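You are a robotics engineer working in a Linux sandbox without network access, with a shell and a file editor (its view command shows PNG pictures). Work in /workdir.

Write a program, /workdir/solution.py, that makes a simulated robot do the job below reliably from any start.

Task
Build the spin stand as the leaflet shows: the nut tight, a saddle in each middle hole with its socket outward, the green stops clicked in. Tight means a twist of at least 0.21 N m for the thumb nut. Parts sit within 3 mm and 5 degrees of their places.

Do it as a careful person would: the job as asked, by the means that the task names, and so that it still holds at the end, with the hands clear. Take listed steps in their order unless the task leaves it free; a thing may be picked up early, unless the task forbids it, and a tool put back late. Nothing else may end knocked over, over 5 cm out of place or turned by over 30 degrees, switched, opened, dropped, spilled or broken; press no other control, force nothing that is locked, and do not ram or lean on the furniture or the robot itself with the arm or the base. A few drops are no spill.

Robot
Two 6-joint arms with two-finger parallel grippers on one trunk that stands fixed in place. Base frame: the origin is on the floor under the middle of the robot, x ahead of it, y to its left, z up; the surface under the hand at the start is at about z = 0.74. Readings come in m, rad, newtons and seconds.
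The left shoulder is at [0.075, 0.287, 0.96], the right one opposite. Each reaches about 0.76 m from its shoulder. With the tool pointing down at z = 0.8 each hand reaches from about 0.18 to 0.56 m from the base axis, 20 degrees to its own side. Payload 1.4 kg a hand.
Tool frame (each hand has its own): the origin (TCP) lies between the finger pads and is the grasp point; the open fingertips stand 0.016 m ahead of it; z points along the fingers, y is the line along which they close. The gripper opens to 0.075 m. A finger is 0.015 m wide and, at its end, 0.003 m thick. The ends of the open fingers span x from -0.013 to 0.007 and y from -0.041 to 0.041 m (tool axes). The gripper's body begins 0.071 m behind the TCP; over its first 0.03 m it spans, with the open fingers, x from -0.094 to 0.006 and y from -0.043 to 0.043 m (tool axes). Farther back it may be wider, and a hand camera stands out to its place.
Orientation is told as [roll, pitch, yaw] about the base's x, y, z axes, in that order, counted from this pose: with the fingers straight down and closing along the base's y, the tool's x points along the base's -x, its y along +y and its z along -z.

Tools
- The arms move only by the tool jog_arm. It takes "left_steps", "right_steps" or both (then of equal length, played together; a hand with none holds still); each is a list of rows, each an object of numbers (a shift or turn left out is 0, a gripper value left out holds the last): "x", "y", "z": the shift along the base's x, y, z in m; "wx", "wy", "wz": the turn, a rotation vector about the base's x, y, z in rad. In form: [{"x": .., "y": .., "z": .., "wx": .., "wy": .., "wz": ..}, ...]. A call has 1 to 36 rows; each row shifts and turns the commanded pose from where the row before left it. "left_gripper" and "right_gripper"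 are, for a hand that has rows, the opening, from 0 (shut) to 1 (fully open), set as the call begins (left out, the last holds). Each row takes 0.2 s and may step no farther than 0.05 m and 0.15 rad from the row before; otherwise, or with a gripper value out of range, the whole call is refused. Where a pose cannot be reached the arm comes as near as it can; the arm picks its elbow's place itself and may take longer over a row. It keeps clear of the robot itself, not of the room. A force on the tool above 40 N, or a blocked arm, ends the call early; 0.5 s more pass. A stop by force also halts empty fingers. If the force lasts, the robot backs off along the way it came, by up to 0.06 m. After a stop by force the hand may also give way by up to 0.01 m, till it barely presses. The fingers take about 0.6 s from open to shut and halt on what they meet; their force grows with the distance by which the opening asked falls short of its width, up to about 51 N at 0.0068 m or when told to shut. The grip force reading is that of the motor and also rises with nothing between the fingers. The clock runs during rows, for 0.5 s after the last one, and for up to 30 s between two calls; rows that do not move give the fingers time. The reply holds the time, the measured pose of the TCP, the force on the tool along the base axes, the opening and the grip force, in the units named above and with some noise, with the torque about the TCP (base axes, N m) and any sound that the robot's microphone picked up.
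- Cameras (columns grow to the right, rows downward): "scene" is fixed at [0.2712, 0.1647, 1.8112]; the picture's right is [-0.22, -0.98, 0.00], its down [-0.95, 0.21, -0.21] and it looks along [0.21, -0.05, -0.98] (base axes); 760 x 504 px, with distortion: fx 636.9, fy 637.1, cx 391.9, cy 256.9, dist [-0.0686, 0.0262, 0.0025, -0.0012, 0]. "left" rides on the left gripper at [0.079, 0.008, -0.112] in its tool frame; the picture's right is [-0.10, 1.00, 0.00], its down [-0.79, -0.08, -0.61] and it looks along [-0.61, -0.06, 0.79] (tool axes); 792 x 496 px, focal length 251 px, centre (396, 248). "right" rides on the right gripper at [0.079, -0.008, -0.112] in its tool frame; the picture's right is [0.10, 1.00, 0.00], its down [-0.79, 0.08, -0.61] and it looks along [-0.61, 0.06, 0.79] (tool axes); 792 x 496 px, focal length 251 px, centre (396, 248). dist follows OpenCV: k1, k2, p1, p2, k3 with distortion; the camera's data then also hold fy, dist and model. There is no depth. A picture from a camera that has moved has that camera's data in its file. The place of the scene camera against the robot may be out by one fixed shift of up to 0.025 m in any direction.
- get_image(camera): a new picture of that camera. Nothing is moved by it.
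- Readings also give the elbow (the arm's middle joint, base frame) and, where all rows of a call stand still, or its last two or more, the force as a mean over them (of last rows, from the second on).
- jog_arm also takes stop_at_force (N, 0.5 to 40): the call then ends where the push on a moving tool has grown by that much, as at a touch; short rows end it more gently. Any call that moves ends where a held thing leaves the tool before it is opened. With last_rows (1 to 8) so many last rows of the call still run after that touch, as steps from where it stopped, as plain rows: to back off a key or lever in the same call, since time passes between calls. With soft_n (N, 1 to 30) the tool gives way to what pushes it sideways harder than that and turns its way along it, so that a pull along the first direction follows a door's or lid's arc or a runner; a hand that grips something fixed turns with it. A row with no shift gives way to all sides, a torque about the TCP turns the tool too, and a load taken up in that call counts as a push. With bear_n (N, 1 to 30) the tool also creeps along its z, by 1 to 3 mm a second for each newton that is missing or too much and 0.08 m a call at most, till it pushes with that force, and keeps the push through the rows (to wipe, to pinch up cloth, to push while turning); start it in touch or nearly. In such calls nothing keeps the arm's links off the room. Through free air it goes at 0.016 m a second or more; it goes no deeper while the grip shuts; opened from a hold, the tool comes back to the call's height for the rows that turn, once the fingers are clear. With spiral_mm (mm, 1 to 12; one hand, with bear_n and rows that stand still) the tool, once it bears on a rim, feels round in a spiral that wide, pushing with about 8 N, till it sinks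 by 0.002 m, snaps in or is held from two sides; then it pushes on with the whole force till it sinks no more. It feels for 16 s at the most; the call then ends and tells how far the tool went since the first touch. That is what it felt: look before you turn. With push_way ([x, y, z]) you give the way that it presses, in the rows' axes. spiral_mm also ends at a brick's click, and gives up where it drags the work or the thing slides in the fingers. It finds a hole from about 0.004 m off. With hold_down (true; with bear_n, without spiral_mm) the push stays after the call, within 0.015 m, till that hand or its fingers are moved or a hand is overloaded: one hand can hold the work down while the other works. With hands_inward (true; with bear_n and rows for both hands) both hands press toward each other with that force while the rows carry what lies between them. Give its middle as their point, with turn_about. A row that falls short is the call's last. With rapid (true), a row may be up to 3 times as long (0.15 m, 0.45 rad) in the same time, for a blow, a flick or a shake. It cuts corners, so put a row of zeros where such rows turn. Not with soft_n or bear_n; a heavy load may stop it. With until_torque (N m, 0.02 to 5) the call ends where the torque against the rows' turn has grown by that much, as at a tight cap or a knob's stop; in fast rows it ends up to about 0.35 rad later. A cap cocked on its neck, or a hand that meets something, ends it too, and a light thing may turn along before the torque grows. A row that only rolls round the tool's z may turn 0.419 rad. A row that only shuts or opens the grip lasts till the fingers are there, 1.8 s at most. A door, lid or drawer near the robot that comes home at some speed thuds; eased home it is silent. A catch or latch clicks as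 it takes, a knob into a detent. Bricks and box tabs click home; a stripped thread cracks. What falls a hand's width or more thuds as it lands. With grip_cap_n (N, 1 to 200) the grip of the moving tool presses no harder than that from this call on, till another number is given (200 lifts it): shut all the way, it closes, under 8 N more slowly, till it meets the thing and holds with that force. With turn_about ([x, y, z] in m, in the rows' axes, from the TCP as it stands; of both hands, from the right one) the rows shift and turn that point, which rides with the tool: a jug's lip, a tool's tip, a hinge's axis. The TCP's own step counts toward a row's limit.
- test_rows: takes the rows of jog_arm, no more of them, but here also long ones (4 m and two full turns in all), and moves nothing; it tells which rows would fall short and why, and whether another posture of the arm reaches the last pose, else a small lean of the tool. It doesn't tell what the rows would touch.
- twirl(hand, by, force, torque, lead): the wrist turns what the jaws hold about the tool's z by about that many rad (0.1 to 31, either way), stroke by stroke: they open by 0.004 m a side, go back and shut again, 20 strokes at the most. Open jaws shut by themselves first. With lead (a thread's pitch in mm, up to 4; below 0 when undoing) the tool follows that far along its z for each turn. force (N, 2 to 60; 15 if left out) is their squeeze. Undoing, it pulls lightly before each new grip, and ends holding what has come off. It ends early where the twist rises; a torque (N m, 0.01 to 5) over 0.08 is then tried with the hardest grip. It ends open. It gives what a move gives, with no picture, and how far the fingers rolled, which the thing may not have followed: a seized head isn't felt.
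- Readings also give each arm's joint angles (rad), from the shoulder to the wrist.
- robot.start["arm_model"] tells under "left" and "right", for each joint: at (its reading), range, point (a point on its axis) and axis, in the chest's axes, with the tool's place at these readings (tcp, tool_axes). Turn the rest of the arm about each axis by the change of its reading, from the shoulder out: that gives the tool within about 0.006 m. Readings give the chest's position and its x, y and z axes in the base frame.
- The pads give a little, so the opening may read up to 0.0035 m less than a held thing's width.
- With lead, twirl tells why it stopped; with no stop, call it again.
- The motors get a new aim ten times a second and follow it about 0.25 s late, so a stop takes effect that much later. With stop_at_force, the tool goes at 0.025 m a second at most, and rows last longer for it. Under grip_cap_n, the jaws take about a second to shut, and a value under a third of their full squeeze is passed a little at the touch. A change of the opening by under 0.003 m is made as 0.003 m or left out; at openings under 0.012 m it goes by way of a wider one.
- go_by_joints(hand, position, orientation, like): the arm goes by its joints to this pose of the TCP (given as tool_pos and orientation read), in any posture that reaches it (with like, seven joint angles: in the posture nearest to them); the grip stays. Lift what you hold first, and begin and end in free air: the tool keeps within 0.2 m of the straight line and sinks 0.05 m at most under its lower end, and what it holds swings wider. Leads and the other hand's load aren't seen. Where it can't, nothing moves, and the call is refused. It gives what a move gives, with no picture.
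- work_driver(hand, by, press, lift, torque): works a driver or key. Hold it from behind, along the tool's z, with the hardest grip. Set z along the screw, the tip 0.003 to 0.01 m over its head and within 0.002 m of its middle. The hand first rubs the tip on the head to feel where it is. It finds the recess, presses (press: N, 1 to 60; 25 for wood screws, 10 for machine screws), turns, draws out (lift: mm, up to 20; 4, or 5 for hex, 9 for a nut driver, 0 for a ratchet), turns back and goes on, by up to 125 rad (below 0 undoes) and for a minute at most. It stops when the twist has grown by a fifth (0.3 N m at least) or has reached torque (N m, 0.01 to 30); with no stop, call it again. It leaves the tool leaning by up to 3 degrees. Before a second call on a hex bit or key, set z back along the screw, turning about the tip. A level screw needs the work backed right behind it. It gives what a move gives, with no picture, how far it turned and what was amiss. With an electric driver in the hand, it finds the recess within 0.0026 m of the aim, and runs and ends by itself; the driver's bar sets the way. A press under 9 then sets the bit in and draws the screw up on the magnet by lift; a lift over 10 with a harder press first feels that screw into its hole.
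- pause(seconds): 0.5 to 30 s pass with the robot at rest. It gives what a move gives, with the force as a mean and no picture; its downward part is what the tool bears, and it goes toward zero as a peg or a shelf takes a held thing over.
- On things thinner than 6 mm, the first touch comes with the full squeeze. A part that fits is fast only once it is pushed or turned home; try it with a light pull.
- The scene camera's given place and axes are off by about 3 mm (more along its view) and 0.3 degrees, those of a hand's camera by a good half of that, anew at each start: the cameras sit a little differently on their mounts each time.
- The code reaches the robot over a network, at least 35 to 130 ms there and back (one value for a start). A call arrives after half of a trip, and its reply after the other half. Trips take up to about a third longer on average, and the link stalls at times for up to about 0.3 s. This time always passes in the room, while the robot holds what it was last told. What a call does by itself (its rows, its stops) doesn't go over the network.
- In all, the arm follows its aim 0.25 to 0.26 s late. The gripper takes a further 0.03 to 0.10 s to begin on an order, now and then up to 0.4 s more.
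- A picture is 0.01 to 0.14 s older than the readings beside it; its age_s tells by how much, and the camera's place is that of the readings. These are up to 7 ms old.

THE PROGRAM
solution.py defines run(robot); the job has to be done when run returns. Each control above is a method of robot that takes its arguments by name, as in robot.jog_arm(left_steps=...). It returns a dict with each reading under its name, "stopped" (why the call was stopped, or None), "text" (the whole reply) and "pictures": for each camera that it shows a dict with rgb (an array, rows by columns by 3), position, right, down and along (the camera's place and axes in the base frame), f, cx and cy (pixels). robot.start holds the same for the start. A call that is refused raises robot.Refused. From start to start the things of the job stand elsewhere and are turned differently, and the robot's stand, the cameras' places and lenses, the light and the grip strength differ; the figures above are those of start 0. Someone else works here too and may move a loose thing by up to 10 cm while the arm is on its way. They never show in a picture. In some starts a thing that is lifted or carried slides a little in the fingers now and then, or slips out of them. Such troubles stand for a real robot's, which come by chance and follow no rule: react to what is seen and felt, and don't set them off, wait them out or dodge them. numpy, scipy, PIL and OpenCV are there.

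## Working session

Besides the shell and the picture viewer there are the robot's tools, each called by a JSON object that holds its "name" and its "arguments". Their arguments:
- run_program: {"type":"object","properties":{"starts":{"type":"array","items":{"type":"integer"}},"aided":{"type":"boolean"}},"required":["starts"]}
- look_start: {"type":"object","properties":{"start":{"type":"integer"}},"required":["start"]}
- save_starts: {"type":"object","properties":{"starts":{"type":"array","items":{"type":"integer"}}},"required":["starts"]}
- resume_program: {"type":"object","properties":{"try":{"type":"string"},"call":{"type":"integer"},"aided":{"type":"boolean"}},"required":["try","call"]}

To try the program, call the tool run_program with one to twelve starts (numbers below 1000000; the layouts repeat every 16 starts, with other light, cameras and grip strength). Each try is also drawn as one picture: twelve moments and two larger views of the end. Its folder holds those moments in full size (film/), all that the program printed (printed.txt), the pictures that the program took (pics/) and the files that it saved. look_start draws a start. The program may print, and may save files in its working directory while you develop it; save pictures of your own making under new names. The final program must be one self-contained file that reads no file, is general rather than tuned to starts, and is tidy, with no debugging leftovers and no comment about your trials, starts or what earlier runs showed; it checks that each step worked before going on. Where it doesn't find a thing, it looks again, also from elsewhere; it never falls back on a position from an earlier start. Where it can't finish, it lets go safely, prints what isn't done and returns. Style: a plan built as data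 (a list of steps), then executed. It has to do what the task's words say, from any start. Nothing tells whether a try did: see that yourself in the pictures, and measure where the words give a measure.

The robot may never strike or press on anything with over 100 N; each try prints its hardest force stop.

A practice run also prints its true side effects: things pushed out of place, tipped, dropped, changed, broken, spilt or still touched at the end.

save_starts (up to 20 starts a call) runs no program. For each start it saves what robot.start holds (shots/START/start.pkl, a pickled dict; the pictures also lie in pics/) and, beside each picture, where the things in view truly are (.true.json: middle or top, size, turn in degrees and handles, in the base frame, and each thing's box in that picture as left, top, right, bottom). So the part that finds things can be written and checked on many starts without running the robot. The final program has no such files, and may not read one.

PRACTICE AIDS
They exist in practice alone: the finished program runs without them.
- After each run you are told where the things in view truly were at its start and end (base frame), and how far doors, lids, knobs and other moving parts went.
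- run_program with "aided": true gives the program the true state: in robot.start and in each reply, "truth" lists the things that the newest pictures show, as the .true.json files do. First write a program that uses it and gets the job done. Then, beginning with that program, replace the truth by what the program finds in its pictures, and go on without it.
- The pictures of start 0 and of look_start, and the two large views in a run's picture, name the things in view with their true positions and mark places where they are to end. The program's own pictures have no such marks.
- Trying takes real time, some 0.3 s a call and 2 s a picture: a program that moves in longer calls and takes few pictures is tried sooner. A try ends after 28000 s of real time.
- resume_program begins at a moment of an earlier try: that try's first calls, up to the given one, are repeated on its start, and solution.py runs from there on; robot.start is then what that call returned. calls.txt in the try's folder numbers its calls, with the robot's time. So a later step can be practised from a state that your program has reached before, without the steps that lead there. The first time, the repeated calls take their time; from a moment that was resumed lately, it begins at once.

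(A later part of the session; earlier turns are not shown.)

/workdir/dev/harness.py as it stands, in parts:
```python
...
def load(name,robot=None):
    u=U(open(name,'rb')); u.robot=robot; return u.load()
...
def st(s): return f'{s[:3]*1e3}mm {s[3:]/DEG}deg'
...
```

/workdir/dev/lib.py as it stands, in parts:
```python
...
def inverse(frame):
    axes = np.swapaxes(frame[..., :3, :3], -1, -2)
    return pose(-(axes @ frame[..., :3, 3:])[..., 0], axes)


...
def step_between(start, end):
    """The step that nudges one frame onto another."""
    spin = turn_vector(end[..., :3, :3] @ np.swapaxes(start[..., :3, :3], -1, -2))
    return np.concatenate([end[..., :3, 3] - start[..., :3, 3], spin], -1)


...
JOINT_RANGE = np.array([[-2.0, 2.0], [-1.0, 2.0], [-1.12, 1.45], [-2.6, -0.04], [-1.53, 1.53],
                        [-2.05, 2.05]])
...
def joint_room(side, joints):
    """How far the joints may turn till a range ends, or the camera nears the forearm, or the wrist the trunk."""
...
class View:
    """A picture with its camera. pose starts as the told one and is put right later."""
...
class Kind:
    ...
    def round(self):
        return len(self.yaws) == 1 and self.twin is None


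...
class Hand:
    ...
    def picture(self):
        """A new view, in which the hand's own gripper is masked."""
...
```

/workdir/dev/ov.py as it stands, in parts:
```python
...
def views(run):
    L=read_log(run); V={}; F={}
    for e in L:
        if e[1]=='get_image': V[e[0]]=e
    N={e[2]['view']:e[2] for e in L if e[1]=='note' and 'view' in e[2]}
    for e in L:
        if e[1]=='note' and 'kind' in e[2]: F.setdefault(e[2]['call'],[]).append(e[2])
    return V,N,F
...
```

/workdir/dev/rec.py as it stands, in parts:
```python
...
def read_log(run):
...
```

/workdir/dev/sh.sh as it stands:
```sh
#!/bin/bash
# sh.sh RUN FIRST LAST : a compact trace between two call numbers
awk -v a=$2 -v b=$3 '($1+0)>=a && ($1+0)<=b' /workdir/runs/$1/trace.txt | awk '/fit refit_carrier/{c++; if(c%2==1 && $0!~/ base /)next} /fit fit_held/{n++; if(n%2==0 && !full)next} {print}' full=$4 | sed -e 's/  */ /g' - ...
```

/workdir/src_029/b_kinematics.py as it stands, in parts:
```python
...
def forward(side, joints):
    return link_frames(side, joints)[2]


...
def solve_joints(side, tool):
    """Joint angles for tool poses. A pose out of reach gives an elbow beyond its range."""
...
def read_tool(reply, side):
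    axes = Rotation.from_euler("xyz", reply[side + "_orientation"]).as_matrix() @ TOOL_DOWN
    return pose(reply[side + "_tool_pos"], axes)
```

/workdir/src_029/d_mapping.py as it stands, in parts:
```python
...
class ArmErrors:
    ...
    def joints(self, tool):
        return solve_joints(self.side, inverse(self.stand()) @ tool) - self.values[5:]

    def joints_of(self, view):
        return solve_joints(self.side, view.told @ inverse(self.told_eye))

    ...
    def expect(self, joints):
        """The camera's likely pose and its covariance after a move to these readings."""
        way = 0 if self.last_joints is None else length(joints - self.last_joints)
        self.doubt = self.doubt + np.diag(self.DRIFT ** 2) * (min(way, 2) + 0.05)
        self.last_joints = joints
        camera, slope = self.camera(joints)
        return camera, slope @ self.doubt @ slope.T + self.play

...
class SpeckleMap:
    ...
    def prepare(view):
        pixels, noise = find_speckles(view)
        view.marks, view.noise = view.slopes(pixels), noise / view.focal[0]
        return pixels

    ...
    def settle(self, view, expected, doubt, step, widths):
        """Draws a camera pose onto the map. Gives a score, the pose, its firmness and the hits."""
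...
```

View /workdir/tmp/o.png

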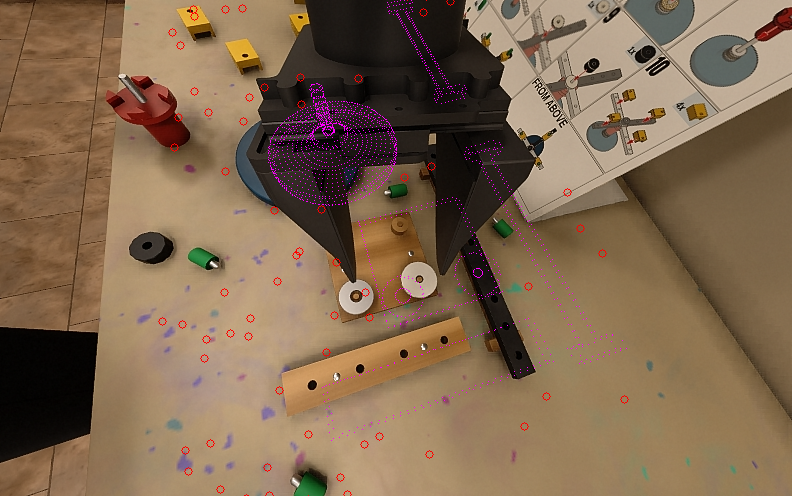

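```bash
cd /workdir; cat > /tmp/t.py <<'EOF'
import sys; sys.path.insert(0,'/workdir/dev')
from harness import *
from resurvey import masked,ov
for run,c,state in (('029_start45',147,'m2'),('029_start45',160,'t2'),('029_start44',298,'t2'),('029_start45',286,'t4')):
    V,N,F=ov.views(run); E=load(f'/workdir/runs/{run}/state_{state}.pkl'); side=N[c]['side']; hand=E.hands[side=='right']
    v=View(picture(run,V[c]),side); v.joints=hand.errors.joints_of(v); P0,doubt=hand.errors.expect(v.joints); E.map.prepare(v)
    best=None
    for j in range(6):
      for d in np.arange(-0.25,0.26,0.02):
        q=v.joints.copy(); q[j]+=d; P=hand.errors.expect(q)[0]
        res=E.map.settle(v,P,4*doubt,np.zeros(6),(6,4,2.5,1.5,1,1))
        if best is None or res[0]>best[0][0]: best=res,j,d
    res,j,d=best; print(run,c,len(v.marks),'hits',res[3],'joint',j,round(d,2),st(step_between(P0,res[1])),'dq',np.round(hand.errors.joints(res[1]@inverse(hand.errors.eye))-v.joints,3).tolist(),'q',v.joints.round(2).tolist(),'room',joint_room(side,v.joints).round(2))
print(JOINT_RANGE.round(2).tolist())
EOF
python3 /tmp/t.py; dev/sh.sh 029_start45 156 162 | cut -c1-110;  sed -n '/^class ArmErrors/,/^class Speckle/p' src/d_mapping.py
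```

```text
029_start45 147 54 hits 44 joint 2 -0.15 [ 6.4044 -2.2504 45.2655]mm [-4.1606 -7.8506 -0.3145]deg dq [0.003, -0.082, -0.015, -0.084, 0.002, -0.008] q [-0.5, 1.37, -1.33, 0.01, -0.23, 1.91] room -0.12
029_start45 160 42 hits 40 joint 2 -0.05 [ 6.1425 -1.9684 10.8658]mm [-1.4199 -2.8827 -0.2308]deg dq [0.001, 0.007, -0.069, 0.005, -0.005, -0.004] q [-0.4, 1.09, -1.06, -0.3, 0.32, 0.53] room 0.01
029_start44 298 23 hits 20 joint 2 0.05 [-6.3101 -3.8753 -8.6300]mm [-0.8011  2.3176 -0.2007]deg dq [-0.003, -0.04, 0.123, -0.04, 0.002, -0.001] q [0.4, 0.99, -1.06, -0.36, -0.3, -0.55] room 0.01
029_start45 286 36 hits 10 joint 3 0.03 [-4.0524 -0.9620  1.2734]mm [-0.9591  0.8969 -0.4256]deg dq [0.002, -0.052, 0.089, -0.016, -0.014, -0.0] q [0.35, 1.49, -1.09, -1.03, -0.05, -1.62] room -0.01
[[-2.0, 2.0], [-1.0, 2.0], [-1.12, 1.45], [-2.6, -0.04], [-1.53, 1.53], [-2.05, 2.05]]
 156 lk 36/47 sd0.47 tool [385.0 306.3 177.6] y17 l-2 r8
 156 go left [570.0 330.0 170.0] y6 l23 r-11 0.075
 157 travel.follow l rows7 trail[-1.8 2.2 2.6] F[-3.2 -0.4 -0.3] open75.1
 158 lk 41/47 sd0.58 tool [566.8 331.1 171.8] y7 l23 r-11
 158 go left [580.0 110.0 170.0] y11 l26 r6 0.035
 159 travel.follow l rows7 trail[5.0 -3.1 0.1] F[4.3 -1.8 0.8] open34.9
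 160 lk 0/42 sd1.40 tool [556.4 119.0 160.0] y10 l27 r5
 160 go left [490.0 -40.0 180.0] y-52 l20 r0 0.075
 161 travel.follow l rows10 trail[0.6 3.1 -3.8] F[-1.7 1.3 -2.3] open75.1
 162 lk 55/60 sd0.52 tool [467.7 -14.2 164.6] y-49 l20 r2
class ArmErrors:
    """What lies between an arm's readings and its true pose, learnt from its pictures.

    The errors are a shift (3) and a tilt (2) of the shoulder and an offset of each joint (6).
    """
    FIRST = np.array([0.012, 0.012, 0.003, 0.008, 0.025, 0.02, 0.02, 0.02, 0.05, 0.05, 0.05])
    DRIFT = np.array([0, 0, 0, 0, 0, 0.001, 0.001, 0.0015, 0.003, 0.003, 0.003])

    def __init__(self, side, told_eye):
        self.side, self.told_eye, self.eye = side, told_eye, told_eye
        self.values, self.doubt = np.zeros(11), np.diag(self.FIRST ** 2)
        self.play, self.last_joints = spread(1.5 * MM, 0.006), None

    def stand(self):
        tilt = turn(np.r_[self.values[3:5], 0])
        return pose(SHOULDER[self.side] + self.values[:3] - tilt @ SHOULDER[self.side], tilt)

    def tool(self, joints):
        return self.stand() @ forward(self.side, joints + self.values[5:])

    def joints(self, tool):
        return solve_joints(self.side, inverse(self.stand()) @ tool) - self.values[5:]

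    def joints_of(self, view):
        return solve_joints(self.side, view.told @ inverse(self.told_eye))

    def camera(self, joints):
        """The camera's pose and its derivatives by the errors."""
        camera = self.tool(joints) @ self.eye
        by_stand = np.eye(6)
        by_stand[:3, 3:] = -cross_matrix(camera[:3, 3] - SHOULDER[self.side])
        by_joints = jacobian(self.side, joints + self.values[5:], carry(inverse(self.stand()), camera[:3, 3]))
        return camera, np.hstack([by_stand[:, :5], by_joints])

    def expect(self, joints):
        """The camera's likely pose and its covariance after a move to these readings."""
        way = 0 if self.last_joints is None else length(joints - self.last_joints)
        self.doubt = self.doubt + np.diag(self.DRIFT ** 2) * (min(way, 2) + 0.05)
        self.last_joints = joints
        camera, slope = self.camera(joints)
        return camera, slope @ self.doubt @ slope.T + self.play

    def learn(self, joints, found, firmness):
        """Takes in a camera pose that was found from expect() and evidence of that firmness."""
        start = self.values
        for _ in range(3):
            camera, slope = self.camera(joints)
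            expected = slope @ self.doubt @ slope.T + self.play
            gain = self.doubt @ slope.T @ np.linalg.inv(expected)
            self.values = start + gain @ (step_between(camera, found) + slope @ (self.values - start))
        doubt = self.doubt - gain @ (expected - np.linalg.inv(np.linalg.inv(expected) + firmness)) @ gain.T
        self.doubt = (doubt + doubt.T) / 2


class SpeckleMap:
```

```bash
cd /workdir; sed -n '1,/^def joint_room/p' src/b_kinematics.py; cat > /tmp/t.py <<'EOF'
import sys; sys.path.insert(0,'/workdir/dev')
from harness import *
np.set_printoptions(precision=3,suppress=True,floatmode='fixed')
for run,c,side in (('029_start45',146,'left'),('029_start45',159,'left'),('029_start44',297,'right'),('029_start45',157,'left'),('029_start45',148,'left')):
    for e in read_log(run):
        if e[0]==c and e[1]=='jog_arm':
            T=read_tool(e[3],side); q=solve_joints(side,T); print(run,c,q,np.array(e[3][side+'_joint angles']),st(step_between(T,forward(side,q))))
EOF
python3 /tmp/t.py
```

```text
# ---------------------------------------------------------------- the arms' links
# Joint angles are counted from the pose with the upper arm upright, the forearm ahead and the
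# tool straight down, about the axes below, alike for both arms.

JOINT_AXES = np.array([Z, Y, Y, Y, X, Z])
LINKS = np.array([[0.02, 0, 0], [0, 0, 0.264], [0.245, 0, 0.06], [0, 0, -0.074], [0, 0, 0],
                  [-0.044, 0, -0.1663]])
JOINT_RANGE = np.array([[-2.0, 2.0], [-1.0, 2.0], [-1.12, 1.45], [-2.6, -0.04], [-1.53, 1.53],
                        [-2.05, 2.05]])
ROOM_WEIGHTS = np.array([1, 1, 0.45, 1.5, 1, 1])
STRAIGHT = np.arctan2(LINKS[2, 0], LINKS[2, 2])
CAMERA_ON_WRIST = np.array([-0.13, 0, -0.045])
SHOULDER = {"left": np.array([0.06, 0.3, 0.96]), "right": np.array([0.06, -0.3, 0.96])}
TOOL_DOWN = np.diag([-1.0, 1, -1])


def link_frames(side, joints):
    """The places and the axes of the six joints, and the tool's pose."""
    joints = np.asarray(joints)
    place = np.broadcast_to(SHOULDER[side], joints.shape[:-1] + (3,))
    axes, places, directions = np.eye(3), [], []
    for index, (axis, link) in enumerate(zip(JOINT_AXES, LINKS)):
        axes = axes @ turn(np.multiply.outer(joints[..., index], axis))
        places.append(place)
        directions.append(axes @ axis)
        place = place + axes @ link
    return np.stack(places, -2), np.stack(directions, -2), pose(place, axes @ TOOL_DOWN)


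def forward(side, joints):
    return link_frames(side, joints)[2]


def jacobian(side, joints, point=None):
    """How the joints shift a point that rides on the tool, and turn the tool."""
    places, directions, tool = link_frames(side, joints)
    point = tool[:3, 3] if point is None else point
    return np.vstack([np.cross(directions, point - places).T, directions.T])


def solve_joints(side, tool):
    """Joint angles for tool poses. A pose out of reach gives an elbow beyond its range."""
    axes = tool[..., :3, :3] @ TOOL_DOWN
    wrist = tool[..., :3, 3] - axes @ LINKS[5] - SHOULDER[side]
    swing = np.arctan2(wrist[..., 1], wrist[..., 0])
    cos, sin = np.cos(swing)[..., None], np.sin(swing)[..., None]
    ahead, aside = cos * axes[..., 0, :] + sin * axes[..., 1, :], cos * axes[..., 1, :] - sin * axes[..., 0, :]
    pitch = np.arctan2(ahead[..., 2], axes[..., 2, 2])
    roll = -np.arcsin(np.clip(aside[..., 2], -1, 1))
    spin = np.arctan2(aside[..., 0], aside[..., 1])
    out = length(wrist[..., :2]) - LINKS[0, 0] - LINKS[3, 2] * np.sin(pitch)
    up = wrist[..., 2] - LINKS[3, 2] * np.cos(pitch)
    upper, fore = length(LINKS[1]), length(LINKS[2])
    cosine = (out ** 2 + up ** 2 - upper ** 2 - fore ** 2) / (2 * upper * fore)
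    bend = np.arccos(np.clip(cosine, -1, 1))
    lift = np.arctan2(out, up) - np.arctan2(fore * np.sin(bend), upper + fore * np.cos(bend))
    elbow = bend - STRAIGHT
    return np.stack([swing, lift, elbow - np.maximum(cosine - 1, 0), pitch - lift - elbow, roll, spin], -1)


def joint_room(side, joints):
029_start45 146 [-0.499  1.311 -1.219 -0.051 -0.232  1.910] [0.499 1.326 0.000 0.323 1.536 1.339 1.908] [-0.000  0.000 -0.000]mm [0.000 0.000 0.000]deg
029_start45 159 [-0.397  1.089 -1.064 -0.300  0.317  0.523] [0.398 1.089 0.000 0.506 1.272 1.887 0.524] [-0.000  0.000  0.000]mm [-0.000  0.000  0.000]deg
029_start44 297 [ 0.404  0.981 -1.041 -0.367 -0.299 -0.553] [0.405 0.981 0.000 0.529 1.206 1.871 0.555] [ 0.000 -0.000 -0.000]mm [-0.000  0.000  0.000]deg
029_start45 157 [ 0.112  0.864 -0.678 -0.503 -0.149  0.121] [-0.112  0.866  0.000  0.892  1.068  1.422  0.122] [0.000 0.000 0.000]mm [-0.000  0.000 -0.000]deg
029_start45 148 [-0.499  1.309 -1.219 -0.071 -0.237  1.919] [0.497 1.307 0.000 0.353 1.499 1.333 1.918] [-0.000  0.000  0.000]mm [-0.000 -0.000  0.000]deg
```

```bash
cd /workdir; dev/sh.sh 029_start33 728 794 | grep -v -E "===|free_hands|step|align|reach|travel|sink|offset_of| H |-> \[" | cut -c1-125 | awk '!/ lk /||n++%1==0' | head -70
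```

```text
 728 lk 0/3 sd1.20 tool [666.9 -8.8 19.2] y28 l49 r0
 729 glide r rows4 trail[1.8 0.6 -6.0] F[0.2 -0.7 -3.4] open14.3
 729 -> right
 729 set_down right green stop saddle@[453 62 94] [13.0 0.0 -729.5] y-110 l180 r0 0
 729 go right [442.0 54.2 157.0] y154 l-41 r-0 0.0143
 732 lk 78/85 sd0.35 tool [444.0 51.0 157.9] y153 l-40 r-1
 732 C saddle q0.79 n51 d[0.6 0.5 0.1]mm [-0.0 0.0 0.0]deg
 734 lk 77/85 sd0.33 tool [441.2 57.7 147.5] y155 l-41 r1
 734 C saddle q0.77 n62 d[0.8 0.3 -0.0]mm [0.0 -0.0 0.0]deg
 736 lk 77/83 sd0.32 tool [443.3 54.1 144.4] y154 l-41 r-0
 736 C saddle q0.72 n61 d[0.5 0.2 0.0]mm [-0.0 0.0 -0.0]deg
 738 lk 74/80 sd0.32 tool [443.3 54.5 144.5] y154 l-41 r-0
 738 C saddle q0.73 n63 d[0.4 0.1 0.0]mm [-0.0 0.0 0.0]deg
 738 plug_in right [443.6 54.1 145.0] y154 l-41 r-0 green stop saddle@[454 63 94]
 738 click right [443.6 54.1 145.0] y154 l-41 r-0 0.0082
 739 glide r rows7 trail[0.8 -0.4 0.5] F[0.2 0.2 0.5] open14.3
 740 click.press r rows6 trail[6.4 -0.2 9.5] F[0.7 0.4 5.4] open14.3
 741 click.press r rows6 trail[12.8 0.6 20.1] F[-2.4 -4.6 9.4] open14.3
 742 click.press r rows6 trail[20.9 0.4 30.8] F[-0.2 1.4 13.6] open14.3
 743 click.press r rows6 trail[28.5 0.8 41.1] F[0.0 3.4 18.8] open14.3
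 744 click.press r rows10 trail[7.2 -1.1 9.2] F[-1.2 -1.0 4.0] open14.3
 745 click.press r rows6 trail[0.7 -0.3 -0.6] F[2.9 5.0 1.1] open14.3
 745 -> False
 746 glide r rows4 trail[1.3 0.7 -3.6] F[-1.1 -1.7 -2.5] open14.3
 747 lk 74/83 sd0.31 tool [445.0 53.7 137.4] y153 l-42 r-1
 747 fit fit_mounted saddle q0.77 n64 d[1.3 -0.1 0.5]mm [-0.1 -0.1 0.9]deg
 747 fit fit_mounted saddle q0.82 n63 d[0.8 -0.4 -2.5]mm [-0.0 -1.3 1.0]deg
 747 -> False
 748 glide r rows5 trail[1.1 -0.7 -5.8] F[-0.6 0.0 -2.9] open14.3
 748 SURPRISE the green stop has missed its place
 748 set_down right green stop saddle@[454 63 94] [13.0 0.0 -729.5] y30 l180 r0 0
 748 go right [457.0 39.6 156.9] y-66 l-41 r-0 0.0143
 751 lk 45/54 sd0.47 tool [456.3 37.3 155.7] y-67 l-41 r-1
 751 C saddle q0.78 n60 d[-0.1 0.0 0.1]mm [-0.0 -0.0 0.0]deg
 753 lk 49/59 sd0.41 tool [459.0 42.1 148.6] y-65 l-43 r0
 753 SURPRISE the green stop has slid in the fingers
 753 set_down right green stop saddle@[455 63 94] [13.0 0.0 -729.5] y20 l180 r0 0
 753 go right [456.7 39.4 157.7] y-76 l-33 r-1 0.0143
 755 lk 37/41 sd0.51 tool [456.0 35.4 155.2] y-76 l-33 r-1
 755 C saddle q0.98 n64 d[-0.4 0.2 0.1]mm [-0.0 -0.0 -0.0]deg
 757 lk 36/40 sd0.48 tool [455.4 42.0 151.3] y-76 l-33 r-0
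 757 C saddle q0.96 n69 d[-0.1 -0.3 0.2]mm [-0.0 0.0 -0.0]deg
 759 lk 37/41 sd0.46 tool [456.8 38.6 147.2] y-75 l-33 r-0
 759 C saddle q0.88 n73 d[-0.0 -0.2 0.1]mm [-0.0 -0.0 -0.0]deg
 761 lk 36/40 sd0.46 tool [457.8 39.5 146.3] y-75 l-33 r-0
 761 C saddle q0.89 n72 d[0.0 -0.0 0.1]mm [-0.0 -0.0 -0.0]deg
 763 lk 35/39 sd0.45 tool [456.9 39.4 143.7] y-76 l-33 r-1
 763 C saddle q0.88 n75 d[-0.3 0.1 0.2]mm [-0.0 -0.0 0.0]deg
 763 plug_in right [456.7 39.4 145.9] y-75 l-33 r-1 green stop saddle@[455 63 94]
 763 click right [456.7 39.4 145.9] y-75 l-33 r-1 0.0082
 764 glide r rows6 trail[0.9 -0.0 0.8] F[-0.3 -1.2 2.3] open14.3
 765 click.press r rows6 trail[2.8 6.1 9.1] F[-0.6 -1.0 6.2] open14.3
 766 click.press r rows6 trail[2.6 14.9 19.9] F[-3.6 -1.5 9.3] open14.3
 767 click.press r rows6 trail[4.2 22.3 29.3] F[-3.0 -1.0 15.2] open14.3
 768 click.press r rows6 trail[5.9 31.2 38.6] F[-0.2 -0.7 20.9] open14.3
 769 click.press r rows10 trail[1.2 8.4 9.2] F[-0.6 -2.3 5.1] open14.3
 770 click.press r rows6 trail[-0.2 1.4 -1.2] F[2.4 0.0 0.3] open14.3
 770 -> False
 771 glide r rows4 trail[2.0 -0.3 -3.3] F[2.0 0.6 -2.3] open14.3
 772 lk 34/38 sd0.46 tool [458.9 39.4 138.1] y-76 l-34 r-0
 772 fit fit_mounted saddle q0.84 n79 d[0.3 -0.2 1.8]mm [0.3 0.0 0.4]deg
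 772 fit fit_mounted saddle q0.81 n81 d[0.3 -0.6 -2.5]mm [0.3 0.0 0.5]deg
 772 -> False
 773 glide r rows6 trail[1.1 -0.4 -5.2] F[-0.5 -0.6 -2.5] open14.3
 773 SURPRISE the green stop has missed its place
 773 set_down right green stop saddle@[455 63 94] [13.0 0.0 -729.5] y-110 l180 r0 0
 773 go right [444.5 54.0 157.8] y155 l-33 r-0 0.0143
 776 lk 72/82 sd0.34 tool [445.3 50.6 155.2] y154 l-31 r-0
 776 C saddle q0.88 n55 d[0.0 0.1 0.1]mm [-0.0 -0.0 -0.0]deg
 778 lk 72/82 sd0.31 tool [443.8 57.0 148.6] y156 l-32 r-0
```

```bash
cd /workdir && wc -l src/*.py && cat src/k_builder.py
```

```text
   106 src/a_geometry.py
   103 src/b_kinematics.py
   144 src/c_views.py
   181 src/d_mapping.py
   125 src/e_shapes.py
   183 src/f_parts.py
    39 src/f_seats.py
   152 src/g_fitting.py
   119 src/g_search.py
   156 src/h_hand.py
   521 src/i_planning.py
   218 src/j_eyes.py
   350 src/k_builder.py
  2397 total
# ---------------------------------------------------------------- building

HOVER = 5 * MM
TIGHT = 0.45
DRAG_FORCE = 3
UNCLICKED = 5.7 * MM


class Builder(Observer):
    """The skills that the plan's steps name."""

    def reach(self, move):
        """Comes down round a thing with open fingers."""
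        hand, thing = move.hand, move.thing
        grip = inverse(thing.frame) @ move.tool
        top = carry(thing.frame, thing.kind.shape.corners)[:, 2].max()
        up = way_up(move.tool)
        hover = np.clip(top + 18 * MM - move.tool[2, 3] + move.opening / 2 * abs(move.tool[2, 1]), 8 * MM, 28 * MM) * up

        def goal(view):
            tool = (self.refit_carrier if thing.mounted else self.refit_lying)(hand, view, thing) @ grip
            change = step_between(move.tool, tool)
            if not thing.mounted and (length(change[:3]) > 6 * MM or length(change[3:]) > 0.2):
                raise Surprise(f"the {thing.kind.name} lies otherwise")
            return shifted(tool, hover)

        self.go(hand, shifted(move.tool, (0.04 if thing.mounted else 0.08) * up), move.opening)
        over = self.align(hand, goal, PAD, 1 if thing.mounted else 2)
        hand.glide_to(shifted(over, -hover))

    def take(self, move):
        hand, thing = move.hand, move.thing
        self.reach(move)
        if hand.held_up > 6 * MM or hand.force[2] > 16:
            raise Trouble(f"a finger came down on something at the {thing.kind.name}")
        hand.set_opening(0)
        if abs(hand.opening + 1 * MM - move.width) > 4.5 * MM:
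            hand.set_opening(move.opening)
            raise Trouble(f"the fingers missed the {thing.kind.name}")
        view = self.look(hand)
        pads = view.tool @ pose(PAD)
        off = step_between(np.eye(4), inverse(pads) @ thing.frame @ inverse(move.held) @ pose(PAD))
        hand.held = nudged(pose(PAD), off * (1, 0, 1, 1, 1, 0)) @ pose(-PAD) @ move.held
        hand.load, hand.width = thing, move.width
        hand.rise(25 * MM)

    def let_go(self, hand, play=7 * MM):
        hand.set_opening(hand.width + play)
        hand.load = None
        hand.rise(30 * MM)

    def slip_on(self, hand, over, seat, carrier, local, gap):
        """Lowers a held thing from over its seat, feeling for the hole if need be. Tells whether it may be let go."""
        def engaged():
            view = self.look(hand)
            height = (self.refit_held(hand, view) - self.refit_carrier(hand, view, carrier) @ local)[2, 3]
            return height < max(min(gap + 4 * MM, seat.travel - 2.5 * MM), seat.travel - 7 * MM)

        depth = seat.travel - gap + 1 * MM
        for part in [part for part in np.array([4.5, 9, 22, 36]) * MM if part < depth - 2.5 * MM] + [depth]:
            hand.glide_to(shifted(over, -(HOVER + part) * Z), SLOW / 2 if part < 11 * MM else SLOW)
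            if hand.held_up > 7 * MM or hand.force[2] > 9:
                break
        if engaged():
            return True
        hand.feel_down()
        return engaged()

    def click(self, hand, over, depth):
        """Pushes a stop from over its socket ever harder, but not so hard that the stand tips. Tells whether it clicked."""
        half, home = (shifted(over, -(HOVER + part) * Z) for part in (depth / 2, depth))
        hand.heard = ""
        hand.glide_to(half, SLOW / 2)
        for force in range(4, 25, 4):
            if "snap" not in hand.heard and hand.force[2] < 18:
                hand.press(half, force)
        for force in (4, 0):
            hand.press(home if "snap" in hand.heard else half, force)
        return "snap" in hand.heard

    def plug_in(self, hand, over, seat, saddle):
        """Pushes a held stop into its socket. Tells whether it clicked, or else sticks there so that the saddle lifts with it."""
        hand.load.fast = self.click(hand, over, seat.travel)
        if hand.load.fast:
            return True
        pushed = hand.tool
        hand.glide_to(shifted(pushed, 7 * MM * Z))
        view = self.look(hand)
        sticks = 3 * MM < self.offset_of([view], saddle, self.in_front(hand, view, saddle))[2] < 12 * MM
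        for force in (4, 0) if sticks else ():
            hand.press(pushed, force)
        return sticks

    def set_down(self, hand, seat, carrier, local, gap):
        """Brings a held thing into its seat, and keeps hold of it."""
        above, planned = (seat.travel + HOVER) * Z, hand.held

        def goal(view):
            held = inverse(view.tool) @ self.refit_held(hand, view)
            slide = step_between(planned, hand.held)
            if length(slide[:3]) > 4 * MM or length(slide[3:]) > 0.1:
                raise Surprise(f"the {hand.load.kind.name} has slid in the fingers")
            return shifted(self.refit_carrier(hand, view, carrier) @ local, above) @ inverse(held)

        self.go(hand, shifted(carrier.frame @ local, above + 12 * MM * Z) @ inverse(hand.held), hand.opening)
        over = self.align(hand, goal, hand.held[:3, 3], 3)
        if not (self.plug_in(hand, over, seat, carrier) if seat.clicks else self.slip_on(hand, over, seat, carrier, local, gap)):
            hand.glide_to(shifted(over, 8 * MM * Z))
            hand.setbacks.append(over)
            raise Surprise(f"the {hand.load.kind.name} has missed its place")

    def put_down(self, hand, spots, costs):
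        """Lays the held thing on the best of some free spots of the table."""
        self.refit_held(hand, self.look(hand))
        index, gap = self.world.choose_frame(hand, spots, ON_TABLE, costs)
        self.go(hand, shifted(spots[index], 30 * MM * Z) @ inverse(hand.held), hand.opening)
        over = self.align(hand, lambda view: shifted(spots[index], 10 * MM * Z) @ inverse(hand.held), PAD, 1)
        hand.glide_to(shifted(over, (gap - 11 * MM) * Z))
        hand.load.frame, hand.load.detours = spots[index], hand.load.detours + 3
        self.let_go(hand)

    def lay_aside(self, move):
        self.take(move)
        self.put_down(move.hand, *move.spots)

    def drag(self, thing):
        """Draws a bar over the table with shut fingertips, for as long as it follows as planned."""
        if thing.kind not in (SILVER_ARM, BLACK_ARM):
            raise Trouble(f"no way to bring the {thing.kind.name} to its place")
        hand, tools, frames = plan_drag(self.world, thing)
        self.reach(Move(hand, thing, tools[0], 0.0))
        lag = (hand.aimed - tools[0])[:3, 3]
        for last in range(7, len(tools) + 7, 7):
            last = min(last, len(tools) - 1)
            hand.press(shifted(tools[max(last - 7, 0):last + 1], lag), DRAG_FORCE)
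            view = self.look(hand)
            reached = length((tools - view.tool)[:last + 1, :2, 3]).argmin()
            lag[:2] += 0.5 * (tools[last] - view.tool)[:2, 3]
            thing.frame = frames[reached]
            self.refit_lying(hand, view, thing, 6 * MM)
            if length(carry(thing.frame, SPINE) - carry(frames[reached], SPINE)).max() > 15 * MM:
                break
        hand.press(hand.tool, 0)
        hand.rise(60 * MM)
        self.refit_lying(hand, self.look(hand), thing, 4 * MM)

    def make_room(self):
        """Lays aside the small parts that would be hard to take from under the rotor."""
        for seat in () if self.world.rotor else (SADDLE_SEAT, PEG_SEAT):
            for move in iter(lambda: self.world.early_move(seat), None):
                self.lay_aside(move)

    def free_hands(self):
        """Lets go of whatever the hands hold, and parks them."""
        for hand in sorted(self.hands, key=lambda hand: hand.busy):
            if not hand.parked:
                hand.setbacks.append(hand.tool)
            if hand.lost_load:
                self.world.things.remove(hand.load)
                hand.load = None
            if hand.load:
                self.put_down(hand, *self.world.spots(hand.load, hand.load.kind.poses[-1]))
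            elif self.world.things and not hand.parked:
                hand.set_opening(hand.opening + 7 * MM)
                hand.rise(30 * MM)
            hand.busy = False
            self.park(hand)

    def turn_rotor(self, angle):
        move = next(self.world.rotor_grips(self.hands, angle), None)
        if move is None:
            raise Trouble("no grip to turn the rotor by")
        hand = move.hand
        self.reach(move)
        hand.set_opening(0 if move.thing.kind is HUB else move.width + 2 * MM)
        hand.follow(hand.joints_for(self.world.spin(np.linspace(0, angle, 30)) @ hand.aimed), 0.4)
        self.world.turn_rotor(angle)
        hand.set_opening(move.opening)
        hand.rise(25 * MM)
        self.refit_carrier(hand, self.look(hand), move.thing)

    def fetch(self, seat):
        """Gets a part for a seat into a hand, and gives that hand."""
        for _ in range(12):
            move = self.world.next_move(seat)
            try:
                if move.hand is None:
                    self.drag(move.thing)
                elif move.turn:
                    self.turn_rotor(move.turn)
                elif move.spots:
                    self.lay_aside(move)
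                else:
                    self.take(move)
                    return move.hand
            except Surprise:
                if any(hand.load for hand in self.hands):
                    raise
        raise Trouble(f"no good grip on the {seat.kind.name}")

    def mount(self, seat):
        hand = self.fetch(seat)
        thing, free = hand.load, self.world.free_seats(seat)
        for _ in range(4):
            index, gap = self.world.choose_frame(hand, self.world.seat_frames(seat), seat)
            carrier, local = free[index]
            with contextlib.suppress(Surprise):
                self.set_down(hand, seat, carrier, local, gap)
                break
        else:
            raise Trouble(f"the {thing.kind.name} doesn't go into its place")
        thing.frame, thing.mounted = carrier.frame @ local, True
        try:
            self.let_go(hand, 18 * MM if seat.clicks else 7 * MM)
            self.check_seated(hand, thing, seat, thing if thing.kind in (HUB, SILVER_ARM, BLACK_ARM) else carrier)
        except Trouble:
            thing.mounted = False
            raise
        for hand in self.hands:
            hand.setbacks = []

    def check_seated(self, hand, thing, seat, guide):
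        view = self.look(hand)
        self.refit_carrier(hand, view, guide)
        if not seat.holds(self.offset_of([view], thing, self.in_front(hand, view, thing))):
            raise Trouble(f"the {thing.kind.name} doesn't sit right")

    def press_home(self, stop):
        """Pushes with shut fingertips on a stop that stands in its socket without having clicked."""
        world = self.world
        saddle = min(world.all(SADDLE, True), key=lambda saddle: length(saddle.place - stop.place))

        def approach(turn=0.0):
            return fingertip_tools(world, stop, carry(world.spin(turn) @ stop.frame, [(STOP_TOP + UNCLICKED + HOVER) * Z]))

        if not approach():
            self.turn_rotor(next(filter(approach, TURNS), np.pi))
        hand, (tool,) = approach()
        self.reach(Move(hand, saddle, tool, 0.0))
        self.click(hand, hand.aimed, UNCLICKED)
        hand.rise(25 * MM)
        self.check_seated(hand, stop, SADDLE_SEAT, saddle)
        stop.fast = True

    def fill(self, seat):
        """Mounts parts till no seat of this kind is free, and sees that those which click have done so."""
        while True:
            for thing in self.world.all(seat.kind, True):
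                if seat.clicks and not thing.fast:
                    self.press_home(thing)
            if not self.world.free_seats(seat):
                return
            self.mount(seat)

    def tighten(self):
        """Screws the nut down stroke by stroke, while the other hand keeps the rotor from turning."""
        hub, nut = self.world.all(HUB)[0], self.world.all(NUT)[0]
        if nut.fast:
            return
        (holder, hand, arc), planned = self.world.plan_screwing(), hub.place
        self.reach(holder)
        holder.hand.set_opening(holder.width + 3 * MM)
        holder.hand.busy = True
        middle = arc[len(arc) // 2]
        self.go(hand, shifted(middle, 0.04 * Z), SCREWING_OPENING)
        over = self.align(hand, lambda view: shifted(middle, self.refit_carrier(hand, view, hub)[:3, 3] - planned + 0.02 * Z), PAD, 2)
        hand.glide_to(shifted(over, -0.02 * Z))
        arc, lift, seated = shifted(arc, (hand.aimed - middle)[:3, 3]), 0.0, False
        for _ in range(1000 // len(arc)):
            joints = hand.joints_for(shifted(arc, lift * Z))
            back = joints[length(joints - hand.aim).argmin()::-1]
            hand.play(np.vstack([hand.aim, paced(hand.side, [hand.aim, *back], 1.0)]), SCREWING_OPENING)
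            lift += 0.4 * (arc[0] - hand.tool)[2, 3]
            hand.set_opening(0)
            if not seated:
                seated = hand.play(paced(hand.side, joints, 0.6), until_torque=0.3)
            elif self.pull_tight(hand, joints):
                break
            else:
                seated = False
        else:
            raise Trouble("the nut doesn't come tight")
        hand.set_opening(SCREWING_OPENING)
        hand.rise(30 * MM)
        nut.frame = hub.frame @ raised(64)
        self.check_seated(hand, nut, NUT_SEAT, hub)
        nut.fast = True
        self.park(hand)
        holder.hand.busy = False
        holder.hand.set_opening(holder.opening)
        holder.hand.rise(25 * MM)
        self.refit_carrier(holder.hand, self.look(holder.hand), holder.thing)

    def pull_tight(self, hand, joints):
        """Turns on in small steps till the twist, read at rest, is enough."""
        for aim in joints[1:]:
            hand.play([aim] * 2)
            if hand.twist > TIGHT:
                return True
        return False

    def inspect(self):
        self.survey()
        if self.world.next_seat() or not all(stop.fast for stop in self.world.all(PEG)):
            raise Trouble("a part is not in its place")


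# ---------------------------------------------------------------- the job

# A step that is done already does nothing, so after any trouble the plan is begun anew.
PLAN = [
    ("freeing the hands", Builder.free_hands),
    ("looking over the table", Builder.survey),
    ("making room for the rotor", Builder.make_room),
    ("the lower bearing ring", Builder.fill, LOWER_RING_SEAT),
    ("the ball cage", Builder.fill, CAGE_SEAT),
    ("the upper bearing ring", Builder.fill, UPPER_RING_SEAT),
    ("the red hub", Builder.fill, HUB_SEAT),
    ("the silver arm", Builder.fill, SILVER_SEAT),
    ("the black arm", Builder.fill, BLACK_SEAT),
    ("the clamp disc", Builder.fill, DISC_SEAT),
    ("the thumb nut", Builder.fill, NUT_SEAT),
    ("tightening the thumb nut", Builder.tighten),
    ("the saddles", Builder.fill, SADDLE_SEAT),
    ("the green stops", Builder.fill, PEG_SEAT),
    ("the last look", Builder.inspect),
]
TRIES = 6


def run(robot):
    carry_out(Builder(robot), PLAN)


def carry_out(builder, plan):
    """Goes through the plan till it is done, or has failed TRIES times with no further part mounted."""
    failures, reached = collections.Counter(), 0
    while max(failures.values(), default=0) < TRIES:
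        try:
            for index, (name, skill, *arguments) in enumerate(plan):
                reached = max(reached, index)
                skill(builder, *arguments)
            print("The spin stand is built.")
            return
        except Exception as trouble:
            print(f"Trouble with {name}: {trouble}")
            failures[len(builder.world.rotor)] += 1
        builder.free_hands()
    print("Not done:", ", ".join(step[0] for step in plan[reached:]))
```

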